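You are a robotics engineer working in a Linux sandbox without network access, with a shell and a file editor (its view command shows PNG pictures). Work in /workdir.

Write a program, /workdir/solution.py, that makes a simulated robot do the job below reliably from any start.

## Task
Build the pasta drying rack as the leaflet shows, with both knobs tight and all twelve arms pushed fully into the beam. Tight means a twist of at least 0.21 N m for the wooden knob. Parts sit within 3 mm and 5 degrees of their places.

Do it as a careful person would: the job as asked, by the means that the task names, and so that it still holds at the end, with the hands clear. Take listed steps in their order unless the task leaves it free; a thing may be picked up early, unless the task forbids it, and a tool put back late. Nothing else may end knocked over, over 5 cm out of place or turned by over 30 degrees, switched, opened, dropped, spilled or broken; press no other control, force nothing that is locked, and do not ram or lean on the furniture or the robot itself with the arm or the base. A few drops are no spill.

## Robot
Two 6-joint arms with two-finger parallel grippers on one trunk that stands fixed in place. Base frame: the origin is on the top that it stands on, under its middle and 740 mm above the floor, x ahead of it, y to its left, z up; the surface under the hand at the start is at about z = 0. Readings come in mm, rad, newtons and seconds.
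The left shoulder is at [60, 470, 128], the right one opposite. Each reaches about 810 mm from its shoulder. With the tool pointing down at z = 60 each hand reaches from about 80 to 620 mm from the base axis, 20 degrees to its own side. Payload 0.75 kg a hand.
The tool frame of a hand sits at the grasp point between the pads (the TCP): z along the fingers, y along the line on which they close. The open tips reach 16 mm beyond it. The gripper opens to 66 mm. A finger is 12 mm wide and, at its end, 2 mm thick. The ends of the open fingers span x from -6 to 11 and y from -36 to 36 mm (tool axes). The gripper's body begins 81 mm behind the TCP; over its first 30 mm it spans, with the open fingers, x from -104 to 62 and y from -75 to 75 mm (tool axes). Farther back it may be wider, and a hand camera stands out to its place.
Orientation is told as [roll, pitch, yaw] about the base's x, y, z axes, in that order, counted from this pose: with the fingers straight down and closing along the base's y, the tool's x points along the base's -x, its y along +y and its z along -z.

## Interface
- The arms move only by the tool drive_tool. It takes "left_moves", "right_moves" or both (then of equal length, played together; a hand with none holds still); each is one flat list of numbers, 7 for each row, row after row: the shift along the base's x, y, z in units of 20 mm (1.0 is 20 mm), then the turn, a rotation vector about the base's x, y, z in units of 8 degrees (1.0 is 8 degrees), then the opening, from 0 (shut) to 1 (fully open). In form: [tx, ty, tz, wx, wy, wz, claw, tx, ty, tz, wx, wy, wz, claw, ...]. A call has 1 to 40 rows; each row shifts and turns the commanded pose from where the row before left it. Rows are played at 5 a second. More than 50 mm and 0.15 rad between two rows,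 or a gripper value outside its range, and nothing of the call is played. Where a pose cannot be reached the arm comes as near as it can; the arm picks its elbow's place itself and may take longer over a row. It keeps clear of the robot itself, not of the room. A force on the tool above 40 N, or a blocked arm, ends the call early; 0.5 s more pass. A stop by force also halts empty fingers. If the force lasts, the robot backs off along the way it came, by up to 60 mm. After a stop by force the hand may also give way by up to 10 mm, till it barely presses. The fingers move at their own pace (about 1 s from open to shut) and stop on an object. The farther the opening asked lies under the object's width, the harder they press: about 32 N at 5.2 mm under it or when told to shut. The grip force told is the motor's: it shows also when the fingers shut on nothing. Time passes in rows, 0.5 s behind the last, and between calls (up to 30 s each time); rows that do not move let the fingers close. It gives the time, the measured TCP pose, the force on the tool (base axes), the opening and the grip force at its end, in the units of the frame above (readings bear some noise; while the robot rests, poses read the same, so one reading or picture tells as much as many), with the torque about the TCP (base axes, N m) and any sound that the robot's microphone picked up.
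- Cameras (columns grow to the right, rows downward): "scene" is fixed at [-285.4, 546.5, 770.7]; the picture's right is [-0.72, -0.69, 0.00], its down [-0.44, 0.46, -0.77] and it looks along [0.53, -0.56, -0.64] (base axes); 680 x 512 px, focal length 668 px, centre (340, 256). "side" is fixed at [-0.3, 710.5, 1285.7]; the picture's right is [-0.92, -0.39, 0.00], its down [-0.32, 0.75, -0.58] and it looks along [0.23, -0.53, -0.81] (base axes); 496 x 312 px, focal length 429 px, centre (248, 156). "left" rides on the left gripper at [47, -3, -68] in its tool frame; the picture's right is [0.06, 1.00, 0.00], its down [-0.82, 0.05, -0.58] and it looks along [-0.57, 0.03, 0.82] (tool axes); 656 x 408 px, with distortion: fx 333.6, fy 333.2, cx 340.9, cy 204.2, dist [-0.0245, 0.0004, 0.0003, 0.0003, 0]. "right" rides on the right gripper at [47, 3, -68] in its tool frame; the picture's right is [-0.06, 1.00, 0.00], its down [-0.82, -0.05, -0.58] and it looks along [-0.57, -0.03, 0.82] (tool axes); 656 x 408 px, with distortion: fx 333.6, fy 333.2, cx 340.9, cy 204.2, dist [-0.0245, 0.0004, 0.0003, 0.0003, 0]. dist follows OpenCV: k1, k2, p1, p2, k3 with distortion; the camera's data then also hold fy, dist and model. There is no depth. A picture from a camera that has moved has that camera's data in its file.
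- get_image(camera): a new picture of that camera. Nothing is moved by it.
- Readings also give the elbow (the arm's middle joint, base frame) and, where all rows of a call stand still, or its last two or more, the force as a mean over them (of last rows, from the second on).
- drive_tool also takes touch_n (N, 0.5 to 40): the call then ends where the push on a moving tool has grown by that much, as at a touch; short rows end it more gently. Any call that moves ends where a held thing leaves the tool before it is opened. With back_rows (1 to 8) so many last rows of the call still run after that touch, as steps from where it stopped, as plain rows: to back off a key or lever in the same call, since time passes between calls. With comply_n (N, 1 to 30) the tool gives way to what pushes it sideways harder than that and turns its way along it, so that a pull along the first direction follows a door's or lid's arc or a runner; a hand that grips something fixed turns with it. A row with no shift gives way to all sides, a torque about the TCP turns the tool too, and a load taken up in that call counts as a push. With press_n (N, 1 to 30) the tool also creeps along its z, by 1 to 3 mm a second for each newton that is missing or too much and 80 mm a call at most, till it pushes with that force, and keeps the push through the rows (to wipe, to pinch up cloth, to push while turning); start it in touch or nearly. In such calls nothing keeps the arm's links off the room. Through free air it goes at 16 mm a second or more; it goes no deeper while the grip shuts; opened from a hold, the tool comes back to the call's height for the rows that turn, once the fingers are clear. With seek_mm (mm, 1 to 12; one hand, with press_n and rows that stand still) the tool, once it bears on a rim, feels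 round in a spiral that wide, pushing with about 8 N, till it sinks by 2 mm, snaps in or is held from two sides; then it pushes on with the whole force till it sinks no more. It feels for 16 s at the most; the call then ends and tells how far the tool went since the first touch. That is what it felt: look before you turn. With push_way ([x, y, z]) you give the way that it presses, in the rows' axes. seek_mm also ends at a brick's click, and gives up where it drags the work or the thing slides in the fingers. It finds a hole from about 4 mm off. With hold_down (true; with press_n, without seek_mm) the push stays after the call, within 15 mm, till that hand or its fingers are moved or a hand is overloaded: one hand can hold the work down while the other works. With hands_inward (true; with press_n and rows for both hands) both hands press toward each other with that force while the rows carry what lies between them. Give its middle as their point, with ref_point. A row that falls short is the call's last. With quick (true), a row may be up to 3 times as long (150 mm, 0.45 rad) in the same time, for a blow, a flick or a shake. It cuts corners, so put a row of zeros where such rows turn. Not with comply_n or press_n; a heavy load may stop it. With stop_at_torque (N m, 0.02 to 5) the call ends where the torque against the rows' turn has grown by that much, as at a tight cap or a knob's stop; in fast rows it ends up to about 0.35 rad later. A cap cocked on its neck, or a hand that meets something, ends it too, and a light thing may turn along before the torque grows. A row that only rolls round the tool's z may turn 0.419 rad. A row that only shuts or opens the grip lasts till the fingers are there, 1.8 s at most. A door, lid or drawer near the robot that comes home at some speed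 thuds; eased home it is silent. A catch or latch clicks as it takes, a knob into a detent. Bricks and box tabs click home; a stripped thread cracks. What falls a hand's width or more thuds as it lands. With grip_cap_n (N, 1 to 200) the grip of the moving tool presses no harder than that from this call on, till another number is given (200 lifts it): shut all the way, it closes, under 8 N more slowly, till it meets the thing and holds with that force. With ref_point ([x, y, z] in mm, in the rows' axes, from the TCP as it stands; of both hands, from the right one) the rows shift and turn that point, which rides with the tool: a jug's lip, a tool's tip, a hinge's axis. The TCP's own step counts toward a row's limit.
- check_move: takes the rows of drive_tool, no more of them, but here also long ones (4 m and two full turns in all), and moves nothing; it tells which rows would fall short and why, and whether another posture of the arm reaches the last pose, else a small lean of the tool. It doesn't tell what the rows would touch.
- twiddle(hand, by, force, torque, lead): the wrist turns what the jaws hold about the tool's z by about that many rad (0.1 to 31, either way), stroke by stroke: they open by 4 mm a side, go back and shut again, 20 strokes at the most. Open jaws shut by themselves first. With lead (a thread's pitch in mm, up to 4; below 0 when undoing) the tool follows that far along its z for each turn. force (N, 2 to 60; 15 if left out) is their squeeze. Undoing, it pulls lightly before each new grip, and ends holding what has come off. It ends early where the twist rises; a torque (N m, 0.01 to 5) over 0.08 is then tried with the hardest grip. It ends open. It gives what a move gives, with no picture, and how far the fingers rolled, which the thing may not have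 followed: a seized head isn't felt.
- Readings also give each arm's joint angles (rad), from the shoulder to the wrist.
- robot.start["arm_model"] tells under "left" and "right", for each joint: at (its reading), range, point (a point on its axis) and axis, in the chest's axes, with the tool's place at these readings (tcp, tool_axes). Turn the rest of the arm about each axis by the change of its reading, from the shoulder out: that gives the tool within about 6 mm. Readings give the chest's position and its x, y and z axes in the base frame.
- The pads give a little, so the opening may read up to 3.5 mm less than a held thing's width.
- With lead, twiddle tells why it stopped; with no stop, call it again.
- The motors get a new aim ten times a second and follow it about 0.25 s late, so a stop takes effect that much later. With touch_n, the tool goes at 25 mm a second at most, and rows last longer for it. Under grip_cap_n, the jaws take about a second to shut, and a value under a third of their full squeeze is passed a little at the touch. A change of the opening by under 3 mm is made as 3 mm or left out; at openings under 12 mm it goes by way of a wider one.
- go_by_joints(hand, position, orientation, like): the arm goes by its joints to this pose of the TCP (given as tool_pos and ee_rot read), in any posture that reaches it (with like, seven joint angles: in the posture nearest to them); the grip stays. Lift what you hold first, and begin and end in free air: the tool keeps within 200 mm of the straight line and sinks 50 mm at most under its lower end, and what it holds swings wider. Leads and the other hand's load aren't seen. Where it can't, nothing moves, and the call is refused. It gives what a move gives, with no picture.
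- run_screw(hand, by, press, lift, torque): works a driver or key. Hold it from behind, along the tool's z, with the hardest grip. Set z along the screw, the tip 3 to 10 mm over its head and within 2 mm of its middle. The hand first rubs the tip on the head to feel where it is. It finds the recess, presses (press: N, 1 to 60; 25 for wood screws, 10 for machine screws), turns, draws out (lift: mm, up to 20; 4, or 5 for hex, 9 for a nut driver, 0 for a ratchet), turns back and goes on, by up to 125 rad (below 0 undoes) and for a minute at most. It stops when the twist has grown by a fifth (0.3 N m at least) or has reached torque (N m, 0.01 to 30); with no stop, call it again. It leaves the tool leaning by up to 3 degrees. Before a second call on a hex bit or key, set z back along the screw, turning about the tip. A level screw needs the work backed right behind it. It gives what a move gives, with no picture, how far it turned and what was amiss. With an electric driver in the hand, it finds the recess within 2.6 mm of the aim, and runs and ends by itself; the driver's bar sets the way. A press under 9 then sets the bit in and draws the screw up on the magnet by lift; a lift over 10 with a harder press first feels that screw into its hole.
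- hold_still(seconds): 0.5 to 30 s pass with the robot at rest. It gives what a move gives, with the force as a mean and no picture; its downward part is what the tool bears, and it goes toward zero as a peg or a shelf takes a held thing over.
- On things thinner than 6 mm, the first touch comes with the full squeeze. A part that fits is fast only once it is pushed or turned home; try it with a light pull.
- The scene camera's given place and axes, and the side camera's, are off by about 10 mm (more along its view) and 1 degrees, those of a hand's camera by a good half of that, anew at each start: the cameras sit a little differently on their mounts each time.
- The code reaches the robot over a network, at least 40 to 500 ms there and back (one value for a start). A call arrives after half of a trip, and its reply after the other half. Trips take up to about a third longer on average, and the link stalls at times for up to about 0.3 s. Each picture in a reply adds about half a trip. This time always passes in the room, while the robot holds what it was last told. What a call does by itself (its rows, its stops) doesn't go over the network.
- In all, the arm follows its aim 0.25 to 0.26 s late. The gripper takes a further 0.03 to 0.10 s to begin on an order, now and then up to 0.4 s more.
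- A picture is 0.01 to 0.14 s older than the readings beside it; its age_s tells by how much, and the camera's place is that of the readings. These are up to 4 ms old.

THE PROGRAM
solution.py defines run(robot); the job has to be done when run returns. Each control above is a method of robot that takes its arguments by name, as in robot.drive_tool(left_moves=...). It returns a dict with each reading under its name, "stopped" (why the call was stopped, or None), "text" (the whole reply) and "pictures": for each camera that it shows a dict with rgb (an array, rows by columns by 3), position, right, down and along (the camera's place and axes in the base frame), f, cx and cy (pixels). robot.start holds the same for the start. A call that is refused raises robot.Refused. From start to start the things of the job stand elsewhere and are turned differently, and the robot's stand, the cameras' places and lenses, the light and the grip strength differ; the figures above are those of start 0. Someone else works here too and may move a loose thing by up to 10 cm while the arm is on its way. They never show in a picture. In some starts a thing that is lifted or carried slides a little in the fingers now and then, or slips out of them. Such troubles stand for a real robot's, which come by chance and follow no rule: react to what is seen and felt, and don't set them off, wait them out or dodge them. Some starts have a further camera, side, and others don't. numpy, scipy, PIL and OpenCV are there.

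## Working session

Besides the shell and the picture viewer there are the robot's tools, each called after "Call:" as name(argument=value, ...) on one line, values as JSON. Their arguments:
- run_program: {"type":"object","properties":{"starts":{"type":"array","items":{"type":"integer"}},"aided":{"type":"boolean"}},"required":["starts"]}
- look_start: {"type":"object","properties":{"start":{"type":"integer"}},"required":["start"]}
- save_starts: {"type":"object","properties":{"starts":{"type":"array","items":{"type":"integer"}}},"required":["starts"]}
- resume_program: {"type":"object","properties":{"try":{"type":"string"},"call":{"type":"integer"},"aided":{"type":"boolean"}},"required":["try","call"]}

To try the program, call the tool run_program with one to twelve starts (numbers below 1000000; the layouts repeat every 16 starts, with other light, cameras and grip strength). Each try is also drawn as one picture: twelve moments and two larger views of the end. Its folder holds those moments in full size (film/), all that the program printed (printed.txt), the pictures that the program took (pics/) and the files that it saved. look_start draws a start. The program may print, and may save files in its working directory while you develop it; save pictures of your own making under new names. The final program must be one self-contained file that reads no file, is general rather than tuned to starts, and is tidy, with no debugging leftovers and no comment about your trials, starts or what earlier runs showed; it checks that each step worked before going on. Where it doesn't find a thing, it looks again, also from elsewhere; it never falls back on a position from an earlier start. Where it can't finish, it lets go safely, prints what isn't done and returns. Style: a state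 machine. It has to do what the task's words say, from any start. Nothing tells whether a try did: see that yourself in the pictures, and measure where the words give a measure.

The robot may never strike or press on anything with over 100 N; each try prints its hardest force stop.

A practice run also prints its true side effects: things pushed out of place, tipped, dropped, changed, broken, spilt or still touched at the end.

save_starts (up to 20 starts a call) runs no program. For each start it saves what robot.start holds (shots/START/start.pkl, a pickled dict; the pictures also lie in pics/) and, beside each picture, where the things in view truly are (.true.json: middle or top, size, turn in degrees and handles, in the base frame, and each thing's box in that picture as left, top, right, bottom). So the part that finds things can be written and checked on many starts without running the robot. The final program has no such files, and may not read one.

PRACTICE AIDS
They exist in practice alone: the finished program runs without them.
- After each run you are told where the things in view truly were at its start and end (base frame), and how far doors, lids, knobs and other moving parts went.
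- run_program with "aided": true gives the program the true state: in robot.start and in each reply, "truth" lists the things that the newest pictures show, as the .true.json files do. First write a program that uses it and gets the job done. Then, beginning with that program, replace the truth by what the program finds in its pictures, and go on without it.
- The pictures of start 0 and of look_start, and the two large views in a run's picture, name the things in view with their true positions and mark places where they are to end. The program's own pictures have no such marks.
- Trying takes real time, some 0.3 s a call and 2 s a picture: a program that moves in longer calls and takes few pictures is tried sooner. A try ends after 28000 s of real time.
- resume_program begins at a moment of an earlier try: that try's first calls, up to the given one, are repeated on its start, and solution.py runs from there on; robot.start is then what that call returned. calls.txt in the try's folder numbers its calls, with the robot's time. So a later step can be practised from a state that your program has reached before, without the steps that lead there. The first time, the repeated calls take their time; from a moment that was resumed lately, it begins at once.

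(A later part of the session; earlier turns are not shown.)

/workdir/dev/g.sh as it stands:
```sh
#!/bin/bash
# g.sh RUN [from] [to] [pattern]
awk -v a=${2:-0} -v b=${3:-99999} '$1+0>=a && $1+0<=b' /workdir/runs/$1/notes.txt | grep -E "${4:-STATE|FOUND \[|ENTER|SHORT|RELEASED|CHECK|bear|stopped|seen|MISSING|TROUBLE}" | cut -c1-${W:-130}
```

Call:
run_program(starts=[80,81,82,83,84,85,86,87,88,89,90,91])

```text
start 80: the program ran to its end; ended at 1383 s after 721 calls; force stops 0; side effects: none; picture: runs/052_start80/film.png
truly, at the start (base frame, mm): rack base middle [322.0, -143.0, 15.0], turned 87.0 degrees; cross foot middle [303.0, 68.0, 15.0], turned -2.0 degrees; rack post middle [274.0, -33.0, 15.0], turned -79.0 degrees; cross foot middle [272.0, -328.0, 15.0], turned -5.0 degrees; rack post middle [293.0, -223.0, 15.0], turned -88.0 degrees; rack beam middle [328.0, 127.0, 13.0], turned -90.0 degrees; drying arm middle [228.0, 275.0, 19.0], turned -95.0 degrees; drying arm middle [268.0, 272.0, 19.0], turned -95.0 degrees; drying arm middle [307.0, 269.0, 19.0], turned -95.0 degrees; drying arm middle [347.0, 265.0, 19.0], turned -95.0 degrees; drying arm middle [387.0, 262.0, 19.0], turned -95.0 degrees; drying arm middle [427.0, 258.0, 19.0], turned -95.0 degrees; drying arm middle [266.0, -516.0, 19.0], turned -96.0 degrees; drying arm middle [306.0, -520.0, 19.0], turned -96.0 degrees; drying arm middle [346.0, -523.0, 19.0], turned -96.0 degrees; drying arm middle [385.0, -527.0, 19.0], turned -96.0 degrees
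truly, at the end (base frame, mm): rack base middle [233.0, -82.0, 15.0], turned 95.0 degrees; cross foot middle [128.0, -91.0, 15.0], turned -85.0 degrees; rack post middle [278.0, -53.0, 161.0], turned 22.0 degrees; cross foot middle [338.0, -73.0, 15.0], turned 95.0 degrees; rack post middle [184.0, -84.0, 140.0], turned -85.0 degrees; rack beam middle [223.0, -64.0, 260.0], turned -69.0 degrees; drying arm middle [228.0, 275.0, 19.0], turned -95.0 degrees; drying arm middle [268.0, 272.0, 19.0], turned -95.0 degrees; drying arm middle [307.0, 269.0, 19.0], turned -95.0 degrees; drying arm middle [347.0, 265.0, 19.0], turned -95.0 degrees; drying arm middle [387.0, 262.0, 19.0], turned -95.0 degrees; drying arm middle [427.0, 258.0, 19.0], turned -95.0 degrees; drying arm middle [266.0, -516.0, 19.0], turned -96.0 degrees; drying arm middle [306.0, -520.0, 19.0], turned -96.0 degrees; drying arm middle [346.0, -523.0, 19.0], turned -96.0 degrees; drying arm middle [385.0, -527.0, 19.0], turned -96.0 degrees
Given up, since the beam is not where it should be. Not fitted: 2 x knob, 12 x arm.
[(5, 'the knob is not in its seat'), (5, 'the beam is not where it should be'), (5, 'the beam is not where it should be'), (5, 'the beam is not where it should be')] mends 0
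calls 721 real 1309 s, cpu 116 s

start 81: the program ran to its end; ended at 1753 s after 1107 calls; force stops 0; side effects: none; picture: runs/052_start81/film.png
truly, at the start (base frame, mm): rack base middle [335.0, -86.0, 15.0], turned -89.0 degrees; cross foot middle [145.0, -4.0, 15.0], turned -90.0 degrees; rack post middle [326.0, 20.0, 15.0], turned -101.0 degrees; cross foot middle [326.0, -317.0, 15.0], turned -8.0 degrees; rack post middle [301.0, -182.0, 15.0], turned -85.0 degrees; rack beam middle [371.0, 123.0, 13.0], turned -92.0 degrees; drying arm middle [221.0, 281.0, 19.0], turned -93.0 degrees; drying arm middle [260.0, 279.0, 19.0], turned -93.0 degrees; drying arm middle [300.0, 277.0, 19.0], turned -93.0 degrees; drying arm middle [340.0, 275.0, 19.0], turned -93.0 degrees; drying arm middle [380.0, 274.0, 19.0], turned -93.0 degrees; drying arm middle [420.0, 272.0, 19.0], turned -93.0 degrees; drying arm middle [228.0, -506.0, 19.0], turned -95.0 degrees; drying arm middle [268.0, -510.0, 19.0], turned -95.0 degrees; drying arm middle [307.0, -514.0, 19.0], turned -95.0 degrees; drying arm middle [347.0, -517.0, 19.0], turned -95.0 degrees
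truly, at the end (base frame, mm): rack base middle [225.0, -87.0, 15.0], turned -87.0 degrees; cross foot middle [120.0, -94.0, 15.0], turned -87.0 degrees; rack post middle [179.0, -90.0, 139.0], turned -177.0 degrees; cross foot middle [330.0, -82.0, 15.0], turned -86.0 degrees; rack post middle [271.0, -85.0, 139.0], turned 3.0 degrees; rack beam middle [226.0, -88.0, 243.0], turned 94.0 degrees; drying arm middle [337.0, -3.0, 239.0], turned 93.0 degrees; drying arm middle [289.0, -7.0, 239.0], turned 93.0 degrees; drying arm middle [243.0, -10.0, 239.0], turned 94.0 degrees; drying arm middle [198.0, -12.0, 239.0], turned 93.0 degrees; drying arm middle [153.0, -16.0, 239.0], turned 93.0 degrees; drying arm middle [106.0, -18.0, 239.0], turned 94.0 degrees; drying arm middle [345.0, -158.0, 240.0], turned 93.0 degrees; drying arm middle [299.0, -161.0, 239.0], turned 94.0 degrees; drying arm middle [253.0, -164.0, 239.0], turned 94.0 degrees; drying arm middle [207.0, -167.0, 239.0], turned 94.0 degrees
The rack is built.
[(0, 'the post is not where it was')] mends 0
calls 1107 real 2013 s, cpu 157 s

start 82: the program ran to its end; ended at 2100 s after 1375 calls; force stops 0; side effects: none; picture: runs/052_start82/film.png
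truly, at the start (base frame, mm): rack base middle [344.0, -158.0, 15.0], turned 100.0 degrees; cross foot middle [104.0, -86.0, 15.0], turned 11.0 degrees; rack post middle [365.0, -57.0, 15.0], turned -90.0 degrees; cross foot middle [420.0, -339.0, 15.0], turned 14.0 degrees; rack post middle [276.0, -260.0, 15.0], turned -93.0 degrees; rack beam middle [382.0, 80.0, 13.0], turned -91.0 degrees; drying arm middle [280.0, 230.0, 19.0], turned -100.0 degrees; drying arm middle [319.0, 223.0, 19.0], turned -100.0 degrees; drying arm middle [359.0, 216.0, 19.0], turned -100.0 degrees; drying arm middle [398.0, 210.0, 19.0], turned -100.0 degrees; drying arm middle [438.0, 203.0, 19.0], turned -100.0 degrees; drying arm middle [477.0, 196.0, 19.0], turned -100.0 degrees; drying arm middle [252.0, -587.0, 19.0], turned -87.0 degrees; drying arm middle [292.0, -585.0, 19.0], turned -87.0 degrees; drying arm middle [332.0, -583.0, 19.0], turned -87.0 degrees; drying arm middle [372.0, -580.0, 19.0], turned -87.0 degrees
truly, at the end (base frame, mm): rack base middle [228.0, -82.0, 15.0], turned 96.0 degrees; cross foot middle [333.0, -72.0, 15.0], turned -84.0 degrees; rack post middle [182.0, -87.0, 139.0], turned -84.0 degrees; cross foot middle [124.0, -94.0, 15.0], turned 96.0 degrees; rack post middle [273.0, -78.0, 139.0], turned 6.0 degrees; rack beam middle [228.0, -83.0, 243.0], turned 96.0 degrees; drying arm middle [334.0, 7.0, 239.0], turned -84.0 degrees; drying arm middle [242.0, -3.0, 239.0], turned -83.0 degrees; drying arm middle [151.0, -13.0, 239.0], turned -84.0 degrees; drying arm middle [106.0, -18.0, 239.0], turned -84.0 degrees; drying arm middle [196.0, -9.0, 239.0], turned -83.0 degrees; drying arm middle [287.0, 2.0, 239.0], turned -83.0 degrees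; drying arm middle [351.0, -146.0, 239.0], turned 96.0 degrees; drying arm middle [307.0, -151.0, 239.0], turned 98.0 degrees; drying arm middle [261.0, -157.0, 239.0], turned 97.0 degrees; drying arm middle [215.0, -162.0, 239.0], turned 97.0 degrees
The rack is built.
[(0, 'the post is not where it was'), (1, 'the post is not where it was'), (15, 'the arm does not go in'), (15, 'the arm does not go in')] mends 0
calls 1375 real 2579 s, cpu 218 s

start 83: the program ran to its end; ended at 1609 s after 1104 calls; force stops 0; side effects: none; picture: runs/052_start83/film.png
truly, at the start (base frame, mm): rack base middle [288.0, -143.0, 15.0], turned -83.0 degrees; cross foot middle [117.0, 91.0, 15.0], turned 86.0 degrees; rack post middle [314.0, 33.0, 15.0], turned -95.0 degrees; cross foot middle [298.0, -363.0, 15.0], turned 3.0 degrees; rack post middle [303.0, -261.0, 15.0], turned -84.0 degrees; rack beam middle [333.0, 116.0, 13.0], turned -93.0 degrees; drying arm middle [297.0, 268.0, 19.0], turned -96.0 degrees; drying arm middle [337.0, 264.0, 19.0], turned -96.0 degrees; drying arm middle [376.0, 259.0, 19.0], turned -96.0 degrees; drying arm middle [416.0, 255.0, 19.0], turned -96.0 degrees; drying arm middle [456.0, 251.0, 19.0], turned -96.0 degrees; drying arm middle [496.0, 246.0, 19.0], turned -96.0 degrees; drying arm middle [294.0, -519.0, 19.0], turned -74.0 degrees; drying arm middle [332.0, -508.0, 19.0], turned -74.0 degrees; drying arm middle [371.0, -496.0, 19.0], turned -74.0 degrees; drying arm middle [409.0, -485.0, 19.0], turned -74.0 degrees
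truly, at the end (base frame, mm): rack base middle [234.0, -85.0, 15.0], turned -84.0 degrees; cross foot middle [130.0, -97.0, 15.0], turned 96.0 degrees; rack post middle [188.0, -90.0, 139.0], turned -175.0 degrees; cross foot middle [339.0, -74.0, 15.0], turned 96.0 degrees; rack post middle [279.0, -80.0, 139.0], turned 6.0 degrees; rack beam middle [234.0, -85.0, 243.0], turned 97.0 degrees; drying arm middle [339.0, 6.0, 239.0], turned -83.0 degrees; drying arm middle [156.0, -17.0, 239.0], turned -83.0 degrees; drying arm middle [110.0, -23.0, 239.0], turned -82.0 degrees; drying arm middle [202.0, -12.0, 239.0], turned 97.0 degrees; drying arm middle [247.0, -6.0, 239.0], turned 97.0 degrees; drying arm middle [293.0, 0.0, 239.0], turned 97.0 degrees; drying arm middle [358.0, -148.0, 239.0], turned 97.0 degrees; drying arm middle [311.0, -153.0, 239.0], turned 97.0 degrees; drying arm middle [266.0, -159.0, 239.0], turned 97.0 degrees; drying arm middle [222.0, -165.0, 239.0], turned 98.0 degrees
The rack is built.
[] mends 0
calls 1104 real 1921 s, cpu 147 s

start 84: the program ran to its end; ended at 2137 s after 1237 calls; force stops 0; side effects: none; picture: runs/052_start84/film.png
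truly, at the start (base frame, mm): rack base middle [386.0, -146.0, 15.0], turned -91.0 degrees; cross foot middle [216.0, -222.0, 15.0], turned 88.0 degrees; rack post middle [316.0, -27.0, 15.0], turned -90.0 degrees; cross foot middle [389.0, -346.0, 15.0], turned 32.0 degrees; rack post middle [382.0, -234.0, 15.0], turned -87.0 degrees; rack beam middle [221.0, 88.0, 13.0], turned -108.0 degrees; drying arm middle [299.0, 244.0, 19.0], turned -90.0 degrees; drying arm middle [339.0, 244.0, 19.0], turned -90.0 degrees; drying arm middle [379.0, 244.0, 19.0], turned -90.0 degrees; drying arm middle [419.0, 244.0, 19.0], turned -90.0 degrees; drying arm middle [459.0, 244.0, 19.0], turned -90.0 degrees; drying arm middle [499.0, 244.0, 19.0], turned -90.0 degrees; drying arm middle [254.0, -571.0, 19.0], turned -77.0 degrees; drying arm middle [293.0, -562.0, 19.0], turned -77.0 degrees; drying arm middle [332.0, -553.0, 19.0], turned -77.0 degrees; drying arm middle [371.0, -544.0, 19.0], turned -77.0 degrees
truly, at the end (base frame, mm): rack base middle [239.0, -83.0, 15.0], turned -84.0 degrees; cross foot middle [344.0, -73.0, 15.0], turned 96.0 degrees; rack post middle [193.0, -87.0, 139.0], turned -84.0 degrees; cross foot middle [135.0, -93.0, 15.0], turned -84.0 degrees; rack post middle [284.0, -78.0, 139.0], turned 6.0 degrees; rack beam middle [239.0, -83.0, 243.0], turned 95.0 degrees; drying arm middle [300.0, 0.0, 239.0], turned -85.0 degrees; drying arm middle [209.0, -8.0, 239.0], turned -85.0 degrees; drying arm middle [164.0, -12.0, 239.0], turned -85.0 degrees; drying arm middle [117.0, -17.0, 239.0], turned -84.0 degrees; drying arm middle [254.0, -4.0, 239.0], turned 96.0 degrees; drying arm middle [346.0, 4.0, 239.0], turned 95.0 degrees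; drying arm middle [360.0, -150.0, 239.0], turned 95.0 degrees; drying arm middle [316.0, -154.0, 239.0], turned 96.0 degrees; drying arm middle [269.0, -158.0, 239.0], turned 95.0 degrees; drying arm middle [224.0, -162.0, 239.0], turned 96.0 degrees
The rack is built.
[(0, 'stopped in row 6 (right hand): the held thing left'), (5, 'the fingers did not close on the knob'), (5, 'the knob is not in its seat')] mends 0
calls 1237 real 2337 s, cpu 177 s

start 85: the program ran to its end; ended at 1825 s after 1119 calls; force stops 0; side effects: none; picture: runs/052_start85/film.png
truly, at the start (base frame, mm): rack base middle [253.0, -182.0, 15.0], turned 87.0 degrees; cross foot middle [137.0, -57.0, 15.0], turned -178.0 degrees; rack post middle [366.0, -66.0, 15.0], turned -95.0 degrees; cross foot middle [296.0, -375.0, 15.0], turned 173.0 degrees; rack post middle [315.0, -305.0, 15.0], turned -85.0 degrees; rack beam middle [371.0, 89.0, 13.0], turned -96.0 degrees; drying arm middle [287.0, 218.0, 19.0], turned -91.0 degrees; drying arm middle [327.0, 218.0, 19.0], turned -91.0 degrees; drying arm middle [367.0, 217.0, 19.0], turned -91.0 degrees; drying arm middle [407.0, 216.0, 19.0], turned -91.0 degrees; drying arm middle [447.0, 215.0, 19.0], turned -91.0 degrees; drying arm middle [487.0, 214.0, 19.0], turned -91.0 degrees; drying arm middle [274.0, -533.0, 19.0], turned -91.0 degrees; drying arm middle [314.0, -534.0, 19.0], turned -91.0 degrees; drying arm middle [354.0, -535.0, 19.0], turned -91.0 degrees; drying arm middle [394.0, -536.0, 19.0], turned -91.0 degrees
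truly, at the end (base frame, mm): rack base middle [234.0, -80.0, 15.0], turned 95.0 degrees; cross foot middle [339.0, -71.0, 15.0], turned -85.0 degrees; rack post middle [189.0, -84.0, 139.0], turned -175.0 degrees; cross foot middle [130.0, -90.0, 15.0], turned -85.0 degrees; rack post middle [280.0, -76.0, 139.0], turned 5.0 degrees; rack beam middle [235.0, -80.0, 243.0], turned 96.0 degrees; drying arm middle [341.0, 9.0, 239.0], turned -84.0 degrees; drying arm middle [294.0, 4.0, 239.0], turned -84.0 degrees; drying arm middle [249.0, -1.0, 239.0], turned -83.0 degrees; drying arm middle [204.0, -6.0, 239.0], turned -85.0 degrees; drying arm middle [159.0, -11.0, 239.0], turned -85.0 degrees; drying arm middle [113.0, -15.0, 239.0], turned -84.0 degrees; drying arm middle [357.0, -145.0, 239.0], turned 96.0 degrees; drying arm middle [310.0, -150.0, 239.0], turned 95.0 degrees; drying arm middle [265.0, -155.0, 239.0], turned 96.0 degrees; drying arm middle [218.0, -160.0, 239.0], turned 95.0 degrees
The rack is built.
[] mends 0
calls 1119 real 2079 s, cpu 157 s

start 86: the program ran to its end; ended at 1609 s after 1102 calls; force stops 0; side effects: none; picture: runs/052_start86/film.png
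truly, at the start (base frame, mm): rack base middle [363.0, -162.0, 15.0], turned -82.0 degrees; cross foot middle [583.0, 211.0, 15.0], turned 84.0 degrees; rack post middle [314.0, -27.0, 15.0], turned -109.0 degrees; cross foot middle [398.0, -340.0, 15.0], turned -177.0 degrees; rack post middle [317.0, -272.0, 15.0], turned -93.0 degrees; rack beam middle [128.0, 135.0, 13.0], turned -174.0 degrees; drying arm middle [282.0, 164.0, 19.0], turned -84.0 degrees; drying arm middle [322.0, 168.0, 19.0], turned -84.0 degrees; drying arm middle [362.0, 172.0, 19.0], turned -84.0 degrees; drying arm middle [401.0, 176.0, 19.0], turned -84.0 degrees; drying arm middle [441.0, 180.0, 19.0], turned -84.0 degrees; drying arm middle [481.0, 184.0, 19.0], turned -84.0 degrees; drying arm middle [346.0, -502.0, 19.0], turned -99.0 degrees; drying arm middle [385.0, -508.0, 19.0], turned -99.0 degrees; drying arm middle [425.0, -514.0, 19.0], turned -99.0 degrees; drying arm middle [464.0, -520.0, 19.0], turned -99.0 degrees
truly, at the end (base frame, mm): rack base middle [232.0, -92.0, 15.0], turned -83.0 degrees; cross foot middle [129.0, -105.0, 15.0], turned 97.0 degrees; rack post middle [278.0, -87.0, 139.0], turned 7.0 degrees; cross foot middle [337.0, -80.0, 15.0], turned 97.0 degrees; rack post middle [187.0, -98.0, 139.0], turned -83.0 degrees; rack beam middle [233.0, -93.0, 243.0], turned 97.0 degrees; drying arm middle [338.0, -1.0, 239.0], turned -84.0 degrees; drying arm middle [291.0, -8.0, 239.0], turned -83.0 degrees; drying arm middle [245.0, -14.0, 239.0], turned -83.0 degrees; drying arm middle [201.0, -19.0, 239.0], turned -83.0 degrees; drying arm middle [156.0, -25.0, 239.0], turned -84.0 degrees; drying arm middle [109.0, -31.0, 239.0], turned -83.0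 degrees; drying arm middle [357.0, -155.0, 239.0], turned 97.0 degrees; drying arm middle [311.0, -161.0, 239.0], turned 97.0 degrees; drying arm middle [175.0, -179.0, 240.0], turned 98.0 degrees; drying arm middle [128.0, -185.0, 239.0], turned 97.0 degrees
The rack is built.
[] mends 0
calls 1102 real 1869 s, cpu 150 s

start 87: the program ran to its end; ended at 1763 s after 1149 calls; force stops 0; side effects: none; picture: runs/052_start87/film.png
truly, at the start (base frame, mm): rack base middle [299.0, -157.0, 15.0], turned -107.0 degrees; cross foot middle [132.0, 234.0, 15.0], turned -123.0 degrees; rack post middle [379.0, -47.0, 15.0], turned -88.0 degrees; cross foot middle [222.0, -358.0, 15.0], turned 178.0 degrees; rack post middle [340.0, -268.0, 15.0], turned -87.0 degrees; rack beam middle [624.0, 205.0, 13.0], turned -5.0 degrees; drying arm middle [257.0, 189.0, 19.0], turned -92.0 degrees; drying arm middle [297.0, 187.0, 19.0], turned -92.0 degrees; drying arm middle [337.0, 186.0, 19.0], turned -92.0 degrees; drying arm middle [377.0, 184.0, 19.0], turned -92.0 degrees; drying arm middle [417.0, 182.0, 19.0], turned -92.0 degrees; drying arm middle [457.0, 180.0, 19.0], turned -92.0 degrees; drying arm middle [231.0, -476.0, 19.0], turned -111.0 degrees; drying arm middle [268.0, -491.0, 19.0], turned -111.0 degrees; drying arm middle [305.0, -505.0, 19.0], turned -111.0 degrees; drying arm middle [343.0, -519.0, 19.0], turned -111.0 degrees
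truly, at the end (base frame, mm): rack base middle [236.0, -90.0, 15.0], turned -86.0 degrees; cross foot middle [131.0, -97.0, 15.0], turned 94.0 degrees; rack post middle [190.0, -93.0, 139.0], turned -177.0 degrees; cross foot middle [341.0, -83.0, 15.0], turned -86.0 degrees; rack post middle [281.0, -87.0, 139.0], turned 4.0 degrees; rack beam middle [236.0, -90.0, 243.0], turned -85.0 degrees; drying arm middle [345.0, -3.0, 239.0], turned -86.0 degrees; drying arm middle [298.0, -7.0, 239.0], turned -86.0 degrees; drying arm middle [251.0, -11.0, 239.0], turned -85.0 degrees; drying arm middle [207.0, -14.0, 239.0], turned -86.0 degrees; drying arm middle [161.0, -18.0, 239.0], turned -85.0 degrees; drying arm middle [115.0, -22.0, 239.0], turned -85.0 degrees; drying arm middle [357.0, -157.0, 239.0], turned -85.0 degrees; drying arm middle [310.0, -161.0, 239.0], turned 94.0 degrees; drying arm middle [265.0, -164.0, 239.0], turned 95.0 degrees; drying arm middle [220.0, -168.0, 239.0], turned 95.0 degrees
The rack is built.
[] mends 0
calls 1149 real 2039 s, cpu 155 s

start 88: the program ran to its end; ended at 1753 s after 1071 calls; force stops 0; side effects: none; picture: runs/052_start88/film.png
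truly, at the start (base frame, mm): rack base middle [202.0, -143.0, 15.0], turned -98.0 degrees; cross foot middle [399.0, -144.0, 15.0], turned -109.0 degrees; rack post middle [329.0, -2.0, 15.0], turned -90.0 degrees; cross foot middle [381.0, -386.0, 15.0], turned -22.0 degrees; rack post middle [315.0, -271.0, 15.0], turned -89.0 degrees; rack beam middle [287.0, 67.0, 13.0], turned 97.0 degrees; drying arm middle [169.0, 235.0, 19.0], turned -85.0 degrees; drying arm middle [209.0, 238.0, 19.0], turned -85.0 degrees; drying arm middle [249.0, 241.0, 19.0], turned -85.0 degrees; drying arm middle [288.0, 245.0, 19.0], turned -85.0 degrees; drying arm middle [328.0, 248.0, 19.0], turned -85.0 degrees; drying arm middle [368.0, 252.0, 19.0], turned -85.0 degrees; drying arm middle [202.0, -530.0, 19.0], turned -94.0 degrees; drying arm middle [242.0, -533.0, 19.0], turned -94.0 degrees; drying arm middle [282.0, -535.0, 19.0], turned -94.0 degrees; drying arm middle [322.0, -538.0, 19.0], turned -94.0 degrees
truly, at the end (base frame, mm): rack base middle [229.0, -82.0, 15.0], turned -86.0 degrees; cross foot middle [125.0, -89.0, 15.0], turned -86.0 degrees; rack post middle [275.0, -78.0, 139.0], turned -176.0 degrees; cross foot middle [334.0, -74.0, 15.0], turned 94.0 degrees; rack post middle [184.0, -85.0, 139.0], turned -86.0 degrees; rack beam middle [230.0, -82.0, 243.0], turned -86.0 degrees; drying arm middle [340.0, 4.0, 239.0], turned -86.0 degrees; drying arm middle [293.0, 0.0, 239.0], turned -86.0 degrees; drying arm middle [246.0, -3.0, 239.0], turned -85.0 degrees; drying arm middle [201.0, -7.0, 239.0], turned -86.0 degrees; drying arm middle [156.0, -11.0, 239.0], turned -86.0 degrees; drying arm middle [110.0, -14.0, 239.0], turned -86.0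 degrees; drying arm middle [351.0, -150.0, 239.0], turned 95.0 degrees; drying arm middle [305.0, -154.0, 239.0], turned 94.0 degrees; drying arm middle [259.0, -157.0, 239.0], turned 94.0 degrees; drying arm middle [213.0, -161.0, 239.0], turned 95.0 degrees
The rack is built.
[] mends 0
calls 1071 real 2064 s, cpu 147 s

start 89: the program ran to its end; ended at 1975 s after 1236 calls; force stops 0; side effects: none; picture: runs/052_start89/film.png
truly, at the start (base frame, mm): rack base middle [375.0, -184.0, 15.0], turned -85.0 degrees; cross foot middle [346.0, 25.0, 15.0], turned -4.0 degrees; rack post middle [362.0, -63.0, 15.0], turned -84.0 degrees; cross foot middle [291.0, -345.0, 15.0], turned 177.0 degrees; rack post middle [341.0, -280.0, 15.0], turned -85.0 degrees; rack beam middle [149.0, 96.0, 13.0], turned -164.0 degrees; drying arm middle [312.0, 236.0, 19.0], turned -85.0 degrees; drying arm middle [352.0, 240.0, 19.0], turned -85.0 degrees; drying arm middle [392.0, 243.0, 19.0], turned -85.0 degrees; drying arm middle [432.0, 246.0, 19.0], turned -85.0 degrees; drying arm middle [472.0, 250.0, 19.0], turned -85.0 degrees; drying arm middle [512.0, 253.0, 19.0], turned -85.0 degrees; drying arm middle [284.0, -479.0, 19.0], turned -119.0 degrees; drying arm middle [319.0, -499.0, 19.0], turned -119.0 degrees; drying arm middle [354.0, -518.0, 19.0], turned -119.0 degrees; drying arm middle [390.0, -537.0, 19.0], turned -119.0 degrees
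truly, at the end (base frame, mm): rack base middle [229.0, -83.0, 15.0], turned -84.0 degrees; cross foot middle [334.0, -72.0, 15.0], turned 96.0 degrees; rack post middle [184.0, -87.0, 139.0], turned 5.0 degrees; cross foot middle [125.0, -93.0, 15.0], turned 96.0 degrees; rack post middle [275.0, -78.0, 139.0], turned 6.0 degrees; rack beam middle [230.0, -83.0, 243.0], turned 96.0 degrees; drying arm middle [243.0, -4.0, 239.0], turned -83.0 degrees; drying arm middle [198.0, -9.0, 239.0], turned -84.0 degrees; drying arm middle [152.0, -14.0, 239.0], turned -83.0 degrees; drying arm middle [106.0, -19.0, 239.0], turned -83.0 degrees; drying arm middle [336.0, 6.0, 239.0], turned -84.0 degrees; drying arm middle [289.0, 1.0, 239.0], turned -84.0 degrees; drying arm middle [353.0, -148.0, 239.0], turned 97.0 degrees; drying arm middle [307.0, -153.0, 239.0], turned 96.0 degrees; drying arm middle [260.0, -158.0, 239.0], turned 95.0 degrees; drying arm middle [215.0, -163.0, 239.0], turned 96.0 degrees
The rack is built.
[(0, 'stopped in row 6 (right hand): the held thing left'), (11, 'the arm is not where it was')] mends 1
calls 1236 real 2203 s, cpu 175 s

start 90: the program ran to its end; ended at 1991 s after 1160 calls; force stops 0; side effects: none; picture: runs/052_start90/film.png
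truly, at the start (base frame, mm): rack base middle [388.0, -146.0, 15.0], turned -83.0 degrees; cross foot middle [149.0, -191.0, 15.0], turned -101.0 degrees; rack post middle [379.0, -52.0, 15.0], turned -90.0 degrees; cross foot middle [333.0, -445.0, 15.0], turned 8.0 degrees; rack post middle [377.0, -314.0, 15.0], turned -87.0 degrees; rack beam middle [263.0, 28.0, 13.0], turned -97.0 degrees; drying arm middle [362.0, 179.0, 19.0], turned -73.0 degrees; drying arm middle [400.0, 190.0, 19.0], turned -73.0 degrees; drying arm middle [439.0, 202.0, 19.0], turned -73.0 degrees; drying arm middle [477.0, 214.0, 19.0], turned -73.0 degrees; drying arm middle [515.0, 226.0, 19.0], turned -73.0 degrees; drying arm middle [553.0, 237.0, 19.0], turned -73.0 degrees; drying arm middle [197.0, -568.0, 19.0], turned -94.0 degrees; drying arm middle [236.0, -570.0, 19.0], turned -94.0 degrees; drying arm middle [276.0, -573.0, 19.0], turned -94.0 degrees; drying arm middle [316.0, -576.0, 19.0], turned -94.0 degrees
truly, at the end (base frame, mm): rack base middle [233.0, -84.0, 15.0], turned -84.0 degrees; cross foot middle [338.0, -73.0, 15.0], turned 96.0 degrees; rack post middle [278.0, -79.0, 139.0], turned 6.0 degrees; cross foot middle [129.0, -95.0, 15.0], turned 96.0 degrees; rack post middle [187.0, -89.0, 139.0], turned -84.0 degrees; rack beam middle [233.0, -84.0, 243.0], turned -83.0 degrees; drying arm middle [293.0, 1.0, 239.0], turned -84.0 degrees; drying arm middle [246.0, -5.0, 239.0], turned -83.0 degrees; drying arm middle [201.0, -10.0, 239.0], turned -83.0 degrees; drying arm middle [157.0, -15.0, 239.0], turned -84.0 degrees; drying arm middle [111.0, -21.0, 239.0], turned -84.0 degrees; drying arm middle [338.0, 5.0, 239.0], turned -83.0 degrees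; drying arm middle [357.0, -148.0, 239.0], turned 97.0 degrees; drying arm middle [311.0, -153.0, 239.0], turned 96.0 degrees; drying arm middle [265.0, -158.0, 239.0], turned 97.0 degrees; drying arm middle [220.0, -164.0, 239.0], turned 97.0 degrees
The rack is built.
[(0, 'the post is not where it was'), (3, 'stopped in row 12 (right hand): the held thing lef'), (5, 'the knob is not where it was')] mends 0
calls 1160 real 2250 s, cpu 170 s

start 91: the program ran to its end; ended at 1759 s after 1059 calls; force stops 0; side effects: none; picture: runs/052_start91/film.png
truly, at the start (base frame, mm): rack base middle [385.0, -155.0, 15.0], turned -99.0 degrees; cross foot middle [404.0, 1.0, 15.0], turned 5.0 degrees; rack post middle [402.0, -58.0, 15.0], turned -89.0 degrees; cross foot middle [378.0, -393.0, 15.0], turned 178.0 degrees; rack post middle [346.0, -297.0, 15.0], turned -94.0 degrees; rack beam middle [374.0, 71.0, 13.0], turned -95.0 degrees; drying arm middle [356.0, 202.0, 19.0], turned -76.0 degrees; drying arm middle [395.0, 211.0, 19.0], turned -76.0 degrees; drying arm middle [433.0, 221.0, 19.0], turned -76.0 degrees; drying arm middle [472.0, 230.0, 19.0], turned -76.0 degrees; drying arm middle [511.0, 239.0, 19.0], turned -76.0 degrees; drying arm middle [550.0, 249.0, 19.0], turned -76.0 degrees; drying arm middle [225.0, -559.0, 19.0], turned -73.0 degrees; drying arm middle [263.0, -547.0, 19.0], turned -73.0 degrees; drying arm middle [301.0, -535.0, 19.0], turned -73.0 degrees; drying arm middle [340.0, -523.0, 19.0], turned -73.0 degrees
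truly, at the end (base frame, mm): rack base middle [237.0, -86.0, 15.0], turned -85.0 degrees; cross foot middle [133.0, -96.0, 15.0], turned -85.0 degrees; rack post middle [191.0, -90.0, 139.0], turned -86.0 degrees; cross foot middle [342.0, -76.0, 15.0], turned -85.0 degrees; rack post middle [283.0, -82.0, 139.0], turned 5.0 degrees; rack beam middle [238.0, -87.0, 243.0], turned 96.0 degrees; drying arm middle [299.0, -3.0, 239.0], turned -84.0 degrees; drying arm middle [253.0, -8.0, 239.0], turned -84.0 degrees; drying arm middle [207.0, -12.0, 239.0], turned -85.0 degrees; drying arm middle [161.0, -17.0, 239.0], turned -84.0 degrees; drying arm middle [116.0, -21.0, 239.0], turned -84.0 degrees; drying arm middle [348.0, 1.0, 239.0], turned -87.0 degrees; drying arm middle [361.0, -152.0, 240.0], turned -83.0 degrees; drying arm middle [314.0, -157.0, 239.0], turned 95.0 degrees; drying arm middle [269.0, -161.0, 239.0], turned 96.0 degrees; drying arm middle [223.0, -166.0, 239.0], turned 96.0 degrees
The rack is built.
[] mends 0
calls 1059 real 1988 s, cpu 148 s
```

```bash
cd /workdir && W=130 dev/g.sh 052_start80 0 720 'STATE|TROUBLE|ENTER|SHORT|CHECK|TWIST' | grep -v 'choose\|search' | head -90
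```

```text
0 STATE survey foot 0
27 STATE set_aside foot 0
42 STATE fetch foot 0
53 STATE insert foot 0
73 ENTER foot [-0.1 -0.0 -5.8 | -0.0 0.2 0.4]
73 STATE fasten foot 0
85 STATE check foot 0
87 CHECK foot True [-0.2 -0.1 0.1 | -0.3 -0.6 0.4] short 0.1 +- 0.4 p0.87 e0.69
87 STATE set_aside foot 1
104 STATE fetch foot 1
114 STATE insert foot 1
130 ENTER foot [0.6 1.1 -5.1 | -1.3 0.1 -0.3]
130 STATE fasten foot 1
141 STATE check foot 1
143 CHECK foot True [0.1 0.2 1.2 | 0.0 0.9 -1.1] short 1.2 +- 0.5 p0.85 e0.76
143 STATE fetch post 2
153 STATE insert post 2
166 ENTER post [-0.8 -0.2 -5.4 | -1.3 0.3 0.4]
171 SHORT -3.1380787263993497
171 STATE fasten post 2
174 STATE check post 2
176 CHECK post True [-0.1 -0.4 0.3 | 1.9 0.7 -1.3] short -0.1 +- 0.4 p0.78 e1.00
176 STATE fetch post 3
186 STATE insert post 3
199 ENTER post [0.5 1.0 -4.1 | 0.8 0.7 1.6]
207 SHORT 3.342897446409687
207 STATE fasten post 3
210 STATE check post 3
212 CHECK post True [0.3 -0.2 0.2 | 0.3 0.1 -1.0] short 0.3 +- 0.4 p0.90 e1.00
212 STATE shift_rack beam 4
237 STATE set_aside beam 4
254 STATE fetch beam 4
264 STATE insert beam 4
282 ENTER beam [-0.7 -1.7 -2.0 | -4.9 0.8 -1.4]
295 ENTER beam [-3.3 -1.4 -5.5 | -1.0 0.2 -3.2]
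307 SHORT 1.685544151587166
307 STATE fasten beam 4
310 STATE check beam 4
312 CHECK beam True [-0.4 0.2 1.7 | -0.3 0.2 0.4] short 1.7 +- 0.5 p0.88 e0.96
312 STATE set_aside knob 5
329 STATE fetch knob 5
338 STATE insert knob 5
355 ENTER knob [-2.4 -1.5 0.2 | -0.1 0.5 2.0]
370 ENTER knob [-0.2 0.7 -6.8 | 0.2 -0.4 -0.6]
370 STATE fasten knob 5
373 TWIST [0.]
384 TWIST [0. 0.]
395 TWIST [0. 0. 0.]
406 TWIST [0. 0. 0. 0.]
417 TWIST [0. 0. 0. 0. 0.]
428 TWIST [0. 0. 0. 0. 0. 0.]
442 TWIST [0.   0.   0.   0.   0.   0.   0.06]
458 TWIST [0.   0.   0.   0.   0.   0.   0.06 0.34]
461 STATE check knob 5
463 CHECK knob False [0.0 0.0 0.0 | 0.0 0.0 0.0] short 0.0 +- 4.1 False
466 CHECK knob None [0.0 0.0 0.0 | 0.0 0.0 0.0] short 0.0 +- 4.1 None
469 CHECK knob False [-0.1 -0.1 21.3 | -0.5 -3.9 -0.0] short 21.3 +- 1.2 False
472 CHECK knob False [-0.1 0.1 20.4 | -2.2 -2.9 -0.0] short 20.4 +- 1.3 False
472 TROUBLE the knob is not in its seat
472 STATE recover knob 5
483 STATE set_aside knob 5
504 STATE fetch knob 5
513 STATE insert knob 5
520 TROUBLE the beam is not where it should be
520 STATE recover knob 5
542 STATE fetch knob 5
550 STATE insert knob 5
554 TROUBLE the beam is not where it should be
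554 STATE recover knob 5
576 STATE fetch knob 5
585 STATE insert knob 5
589 TROUBLE the beam is not where it should be
589 STATE recover knob 5
610 STATE fetch knob 5
620 STATE insert knob 5
624 TROUBLE the beam is not where it should be
624 STATE recover knob 5
645 STATE fetch knob 5
654 STATE insert knob 5
658 TROUBLE the beam is not where it should be
658 STATE recover knob 5
680 STATE fetch knob 5
682 TROUBLE the knob is not where it was
682 STATE recover knob 5
696 STATE fetch knob 5
706 STATE insert knob 5
710 TROUBLE the beam is not where it should be
710 STATE finish knob 5
```

View /workdir/runs/052_start80/film.png

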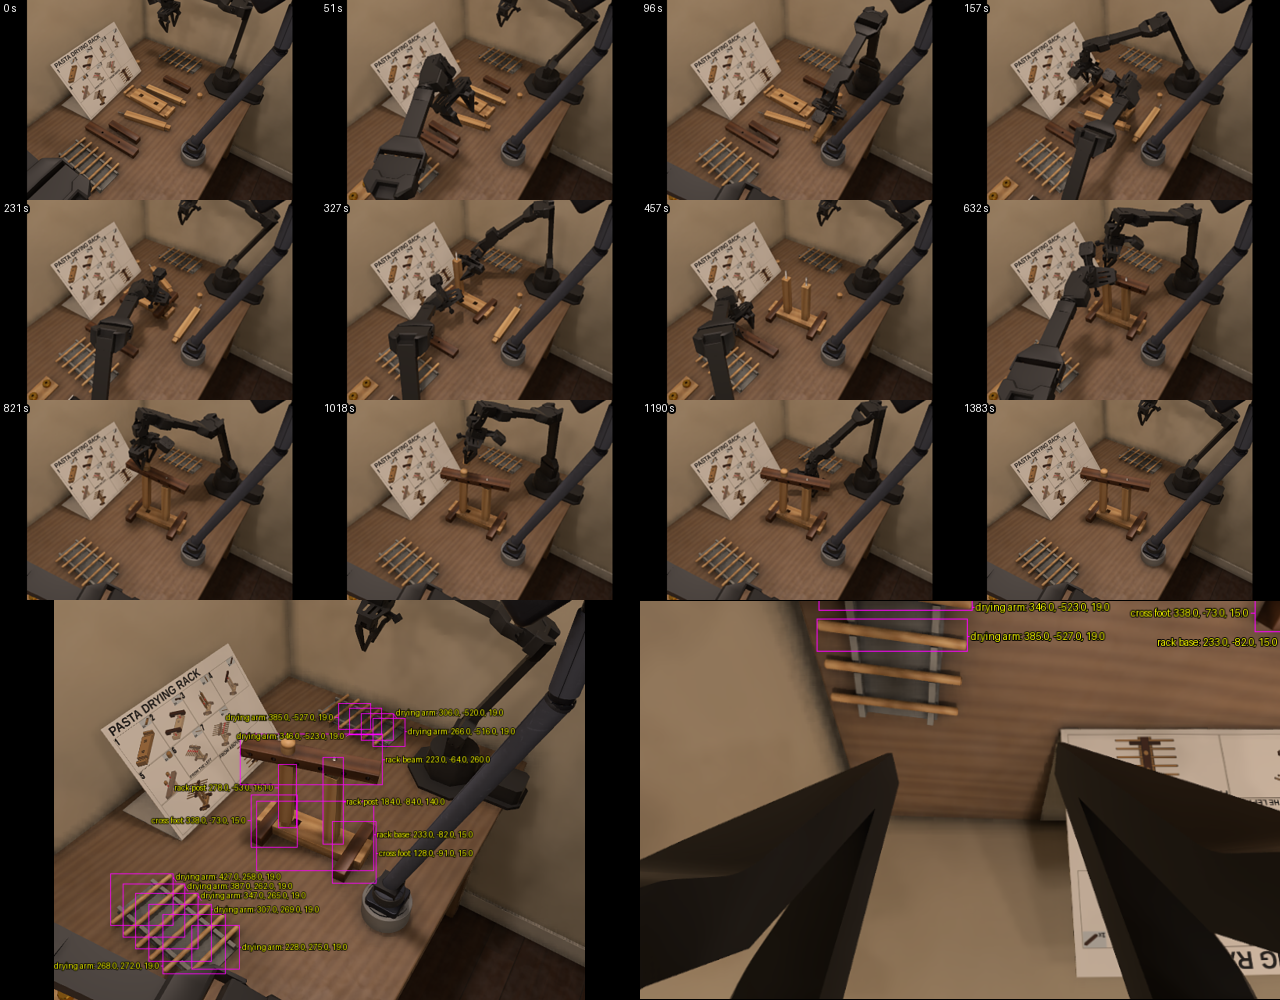

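```bash
cd /workdir && W=190 dev/g.sh 052_start80 436 466 'drive_tool|twist|follow|settle|TWIST' | cut -c1-170; cat src/f_hand.py | sed -n 60,175p
```

```text
436 drive_tool {'right_moves': 1} t777.6 p[279.4, -75.1, 276.4] F[-5.4, -9.8, -8.7] M[0.2, -0.23, -0.02] gap43.8 
436   settle right [-1.9 0.9 1.0 | 0.2 -0.0 0.2]
437 drive_tool {'right_moves': 1} t779.0 p[279.8, -74.1, 277.1] F[2.4, 6.6, 4.3] M[-0.11, 0.28, 0.06] gap26.2 
438 drive_tool {'right_moves': 1} t780.0 p[279.8, -74.2, 277.0] F[6.2, 11.9, 9.6] M[-0.24, 0.12, 0.0] gap26.2 
439 drive_tool {'right_moves': 12} t783.2 p[279.4, -73.3, 276.2] F[5.0, 8.4, 7.6] M[-0.2, 0.15, 0.06] gap26.2 
440 drive_tool {'right_moves': 2} t784.4 p[279.0, -73.2, 276.1] F[-1.3, -2.5, 0.3] M[0.28, -0.12, 0.02] gap26.2 
440   twist 0.01 0.02
441 drive_tool {'right_moves': 2} t785.6 p[279.0, -73.3, 276.1] F[-1.5, -3.7, 0.1] M[0.39, -0.21, 0.08] gap26.2 
441   twist 0.06 0.08
442 drive_tool {'right_moves': 2} t786.8 p[278.7, -73.7, 276.2] F[-0.6, -0.4, 0.6] M[-0.29, -0.02, 0.05] gap26.2 
442   twist 0.03 0.05
442 TWIST [0.   0.   0.   0.   0.   0.   0.06]
443 drive_tool {'right_moves': 1} t787.8 p[278.5, -74.2, 276.2] F[-9.4, -14.8, -9.1] M[0.37, -0.2, 0.05] gap26.2 
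444 drive_tool {'right_moves': 1} t789.1 p[278.9, -74.1, 276.4] F[-3.0, -7.6, -5.3] M[0.0, 0.11, 0.07] gap44.2 
445 drive_tool {'right_moves': 4} t790.6 p[279.7, -73.1, 283.9] F[-7.9, -14.0, -11.2] M[0.32, -0.12, 0.0] gap44.2 
446 drive_tool {'right_moves': 14} t794.2 p[279.4, -74.3, 284.0] F[-6.7, -13.9, -8.3] M[0.06, 0.05, 0.03] gap44.2 
447   follow right beam 11 n96 s0.90 p0.93 e0.62 ok  [1.7 -0.0 -0.2 | 0.4 -0.1 -1.8] chi 7
447   follow right post 13 n39 s1.00 p1.00 e1.00 ok  [0.2 -1.1 0.4 | 0.5 -0.0 0.2] chi 3
447   follow right knob 16 n66 s1.00 p0.98 e9.00 ok  [-1.8 1.5 -0.3 | -0.8 -0.3 0.1] chi 9
447   settle right [-1.7 -0.3 -6.8 | 0.9 -0.2 0.0]
448 drive_tool {'right_moves': 4} t796.5 p[277.7, -76.1, 278.8] F[10.2, 18.2, 9.8] M[-0.37, 0.06, -0.01] gap44.2 
448   settle right [-0.1 1.3 -1.7 | -0.3 0.3 -0.4]
449 drive_tool {'right_moves': 4} t798.1 p[277.1, -72.8, 275.3] F[-6.2, -11.2, -8.5] M[0.2, -0.24, -0.01] gap44.2 
449   settle right [0.4 -1.8 1.9 | 0.1 -0.3 -0.1]
450 drive_tool {'right_moves': 1} t799.1 p[276.8, -74.1, 278.3] F[8.7, 16.9, 8.4] M[-0.09, 0.08, -0.05] gap44.2 
450   settle right [0.6 -0.5 -1.0 | 0.0 0.2 0.0]
451 drive_tool {'right_moves': 1} t800.5 p[276.5, -74.5, 278.8] F[6.9, 14.0, 5.1] M[0.02, -0.09, 0.01] gap26.3 
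452 drive_tool {'right_moves': 1} t801.5 p[276.5, -74.6, 278.8] F[1.4, 1.6, 0.9] M[0.09, 0.1, -0.01] gap26.3 
453 drive_tool {'right_moves': 2} t802.7 p[276.1, -74.7, 279.0] F[-5.8, -9.4, -3.1] M[0.23, 0.09, 0.08] gap26.3 
453   twist 0.05 0.08
454 drive_tool {'right_moves': 2} t804.1 p[277.2, -73.9, 278.7] F[4.4, 8.7, 8.3] M[-0.25, 0.06, 0.18] gap26.2 
454   twist 0.18 0.18
455 drive_tool {'right_moves': 2} t805.3 p[277.2, -74.0, 278.7] F[6.7, 11.3, 10.6] M[-0.17, 0.22, 0.26] gap26.2 
455   twist 0.20 0.26
456 drive_tool {'right_moves': 2} t806.6 p[277.3, -74.3, 278.6] F[1.7, 3.0, 2.3] M[0.28, -0.16, 0.2] gap26.0 
456   twist 0.21 0.20
457 drive_tool {'right_moves': 2} t807.8 p[277.2, -74.4, 278.6] F[1.3, 0.6, 0.6] M[0.33, -0.18, 0.29] gap26.0 
457   twist 0.28 0.29
458 drive_tool {'right_moves': 2} t809.0 p[277.2, -74.3, 278.6] F[1.7, 0.5, 0.4] M[0.28, -0.14, 0.33] gap26.0 
458   twist 0.34 0.33
458 TWIST [0.   0.   0.   0.   0.   0.   0.06 0.34]
459 drive_tool {'right_moves': 4} t810.6 p[276.7, -75.3, 279.8] F[-8.4, -14.6, -8.5] M[0.47, -0.26, -0.05] gap26.0 
460 drive_tool {'right_moves': 1} t811.8 p[275.9, -74.1, 279.8] F[-0.2, 0.4, -1.6] M[-0.13, 0.21, 0.04] gap42.0 
461 drive_tool {'right_moves': 5} t813.6 p[276.6, -72.9, 301.2] F[-8.1, -17.2, -13.9] M[0.3, -0.16, -0.04] gap42.1 
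462 drive_tool {'left_moves': 6} t815.9 p[245.1, 6.0, 308.8] F[-5.9, 10.0, -7.0] M[-0.24, -0.24, 0.13] gap65.9 
463   follow left beam 11 n167 s0.44 p0.17 e0.37 NO  [-0.7 1.7 -0.4 | -0.2 -0.2 0.5] chi 3
463   follow left post 12 n36 s0.90 p0.94 e9.00 ok  [-0.2 -4.5 -4.8 | -0.1 -0.2 -3.0] chi 14
463   follow left knob 16 n29 s0.73 p0.45 e9.00 NO  [-0.8 1.8 -14.6 | -0.0 -0.8 0.2] chi 14
464 drive_tool {'left_moves': 16} t820.6 p[310.6, 533.9, 312.2] F[7.2, 1.3, 5.6] M[0.01, -0.34, 0.02] gap65.9 
465 drive_tool {'right_moves': 17} t825.0 p[284.0, -137.3, 329.0] F[9.4, 7.8, 6.5] M[-0.31, 0.08, 0.14] gap65.9 
466   follow right beam 11 n209 s0.55 p0.43 e0.00 NO  [3.0 -5.7 -1.5 | 0.0 0.1 3.2] chi 18
466   follow right post 12 n29 s0.65 p0.46 e0.22 NO  [-0.6 -0.3 0.5 | 0.4 -0.9 0.1] chi 7
466   follow right knob 16 n69 s0.99 p1.00 e9.00 NO  [-5.2 1.0 21.1 | -1.5 -3.6 0.0] chi 33

    @property
    def q(self):
        return self.linkage.q

    @property
    def home(self):
        """The posture in which the arm is out of the other's way."""
        return np.array([0.25 if self.side > 0 else 0.1, -0.45, 1.75, 0, 1.6, 0])

    def read(self, reply):
        def reading(key):
            return np.array(reply[f'{self.name}_{key}'], float)

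        q = reading('joint angles')[[0, 1, 3, 4, 5, 6]] * [-self.side, 1, 1, -self.side, 1, -self.side]
        told = pose(Rotation.from_euler('xyz', reading('ee_rot')).as_matrix() @ ry(np.pi),
                    reading('tool_pos') - (60, 470 * self.side, 128))
        weights = np.array([1, 1, 1, 200, 200, 200]) / 300
        J = weights[:, None] * jacobian(q)
        q = q + np.linalg.solve(J.T @ J + np.eye(6), J.T @ (weights * between(fk(q), told)))
        moved = travel(q, self.q)
        if moved > 1.2:
            keep = 0.85 * np.exp(-moved / 500)
            self.tool.T = step(keep * between(np.eye(4), self.tool.T))
            self.belief.fade(self.tool, keep, SLACK)
        else:
            self.belief.fade(self.tool, 0.98, SLACK)
        self.linkage.read(q)
        self.gap, self.force, self.torque = float(reading('finger_gap')), reading('ft_force'), reading('torque')

    def posture(self, T):
        """The joint readings at which the tool truly is at T (one pose or a stack)."""
        return ik(inv(self.stand.T) @ T @ inv(self.tool.T)) - self.linkage.offsets

    def pose_at(self, q):
        return self.stand.T @ fk(q + self.linkage.offsets) @ self.tool.T

    def line(self, A, B):
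        """Postures along the straight way between two tool poses."""
        xi = between(A, B)
        count = int(max(norm(xi[:3]) / 10, norm(xi[3:]) / 0.05)) + 2
        return self.posture(np.array([A @ step(t * xi) for t in np.linspace(0, 1, count)]))

    def balls(self, q, gap, extra=()):
        """Centres, for each of a stack of postures, and radii of balls that fill arm, gripper and fingers."""
        L = self.stand.T @ links(q + self.linkage.offsets)
        fingers = [(x, s * (gap / 2 + y), z, r) for x, y, z, r in FINGER_BALLS for s in (-1, 1)]
        groups = [(L[:, j], np.array(balls, float)) for j, balls in ARM_BALLS.items()]
        groups.append((L[:, 5] @ FLANGE @ self.tool.T, np.array(BODY_BALLS + fingers + list(extra))))
        centres = [balls[:, :3] @ np.swapaxes(T[:, :3, :3], 1, 2) + T[:, None, :3, 3] for T, balls in groups]
        return np.concatenate(centres, 1), np.concatenate([balls[:, 3] for _, balls in groups])

    def forget_aim(self):
        """The robot has set its aim to about where the arm stands."""
        self.aim, self.course = self.q + sag(self.q), self.q.copy()
        self.way, self.push, self.samples = np.zeros(6), np.zeros(6), np.full(6, 0.3)

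    def learn_aim(self, before):
        """Where the joints come to rest after a move through free air tells what the robot's aim truly is."""
        telling = (np.abs(self.q - before) * LEVERS > 4) & (np.abs(self.way) == 1)
        self.samples = np.minimum(self.samples + telling, 25)
        self.aim = self.aim - telling * (self.aim - self.q - sag(self.q) - self.way * play(self.q)) / self.samples

    def leads(self, q, force, point=(0, 0, 0)):
        """How far each joint's aim has to lead it for a point of the tool to exert the force."""
        pull = self.pose_at(q)[:3, :3].T @ force
        return jacobian(q + self.linkage.offsets).T @ np.concatenate([pull, np.cross(point, pull)]) / STIFFNESS

    @property
    def twist(self):
        """The torque (N m) exerted about the fingers' axis: the mean of what the wrist's lag and its motor tell."""
        lag = (self.aim - self.q - play(self.q))[5]
        return (lag * STIFFNESS[5] / 1000 - self.torque @ self.tool.world[:3, 2]) / 2

    def aims(self, path, force=None, point=(0, 0, 0)):
        """The aims that lead the arm through these postures, ahead of its sag and friction.

        In free air they start from where the arm truly is. With a force, to be exerted at a point of the tool by
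        the end, they carry on the course of the aims before, from which a touch may have kept the arm."""
        corners = [self.q if force is None and not self.push.any() else self.course, *map(within_limits, path)]
        fine = np.concatenate([np.linspace(a, b, int(travel(a, b) / 5) + 2 + 6 // len(path))[1:]
                               for a, b in zip(corners, corners[1:])])
        bias = self.aim - corners[0] - sag(corners[0]) - self.way * play(corners[0]) - self.push
        push = np.zeros(6) if force is None else self.leads(fine[-1], force, point)
        aims, last = [self.aim], corners[0]
        for q, trail, lead in zip(fine, play(fine), sag(fine) + np.linspace(self.push, push, len(fine) + 1)[1:]):
            self.way = np.clip(self.way + (q - last) * LEVERS / 0.8, -1, 1)
            bias = bias * np.exp(-travel(q, last) / 300)
            aims.append(q + lead + self.way * trail + bias)
            last = q
        self.aim, self.course, self.push = aims[-1], fine[-1], push
        return np.array(aims)

    def easing(self, force=(0, 0, 0)):
        """The aims that take all push but this force off the arm where it stands."""
        self.course, self.way, self.push = self.q.copy(), np.zeros(6), self.leads(self.q, force)
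        aims = np.linspace(self.aim, self.q + sag(self.q) + self.push, 8)
        self.aim = aims[-1]
        return aims

    def rows(self, aims, speed, least=0):
        """Rows for drive_tool that go through these aims, `least` of them or more."""
        T = fk(aims)
        turns = np.arccos(np.clip((np.einsum('nij,nij->n', T[1:, :3, :3], T[:-1, :3, :3]) - 1) / 2, -1, 1))
        effort = np.max([norm(np.diff(T[:, :3, 3], axis=0), axis=1) / 46, turns / 0.138,
                         np.abs(np.diff(aims, axis=0)).max(1) / 0.22], 0)
        done = np.concatenate([[0], np.cumsum(effort + 1e-9)])
        count = max(int(done[-1] / speed) + 1, least - 2)
        single = count == 1 and done[-1] < 0.3 and not least
        paces = np.array([1] if single else [0.5] + [1] * (count - 1) + [0.5, 0.15])
        marks = np.concatenate([[0], np.cumsum(paces)]) * done[-1] / paces.sum()
        T = fk(np.array([np.interp(marks, done, aim) for aim in aims.T]).T)
        return [self.row(B[:3, 3] - A[:3, 3], rvec(B[:3, :3] @ A[:3, :3].T)) for A, B in zip(T, T[1:])]

    def row(self, move=(0, 0, 0), turn=(0, 0, 0)):
        return [float(v) for v in (*np.divide(move, 20), *np.divide(turn, 8 * DEG), self.opening / OPEN)]
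```

```bash
cd /workdir && ls runs/052_start80/film; python3 dev/mont.py tmp/m.png 2 0.7 runs/052_start80/v0447_right.jpg runs/052_start80/v0463_left.jpg runs/052_start80/v0370_left.jpg runs/052_start80/v0466_right.jpg 2>&1 | tail -1; ls runs/052_start80 | grep 'v03[67]'; sed -n 1,60p src/b_shapes.py | grep -n -i 'knob'; grep -n "knob" src/b_shapes.py; W=170 dev/g.sh 052_start80 338 372 'left_moves'
```

```text
00_0s.png
01_51s.png
02_96s.png
03_157s.png
04_231s.png
05_327s.png
06_457s.png
07_632s.png
08_821s.png
09_1018s.png
10_1190s.png
11_1383s.png
FileNotFoundError: [Errno 2] No such file or directory: 'runs/052_start80/v0370_left.jpg'
v0360_left.jpg
v0361_right.jpg
v0369_left.jpg
v0370_right.jpg
v0378_right.jpg
108:def knob_shape():
147:          'knob': knob_shape(), 'arm': arm_shape(), 'leaflet': leaflet_shape()}
340 drive_tool {'left_moves': 16} t626.5 p[242.3, 9.5, 294.7] F[-2.1, 8.1, -2.8] M[0.27, 0.2, -0.07] gap65.9 
```

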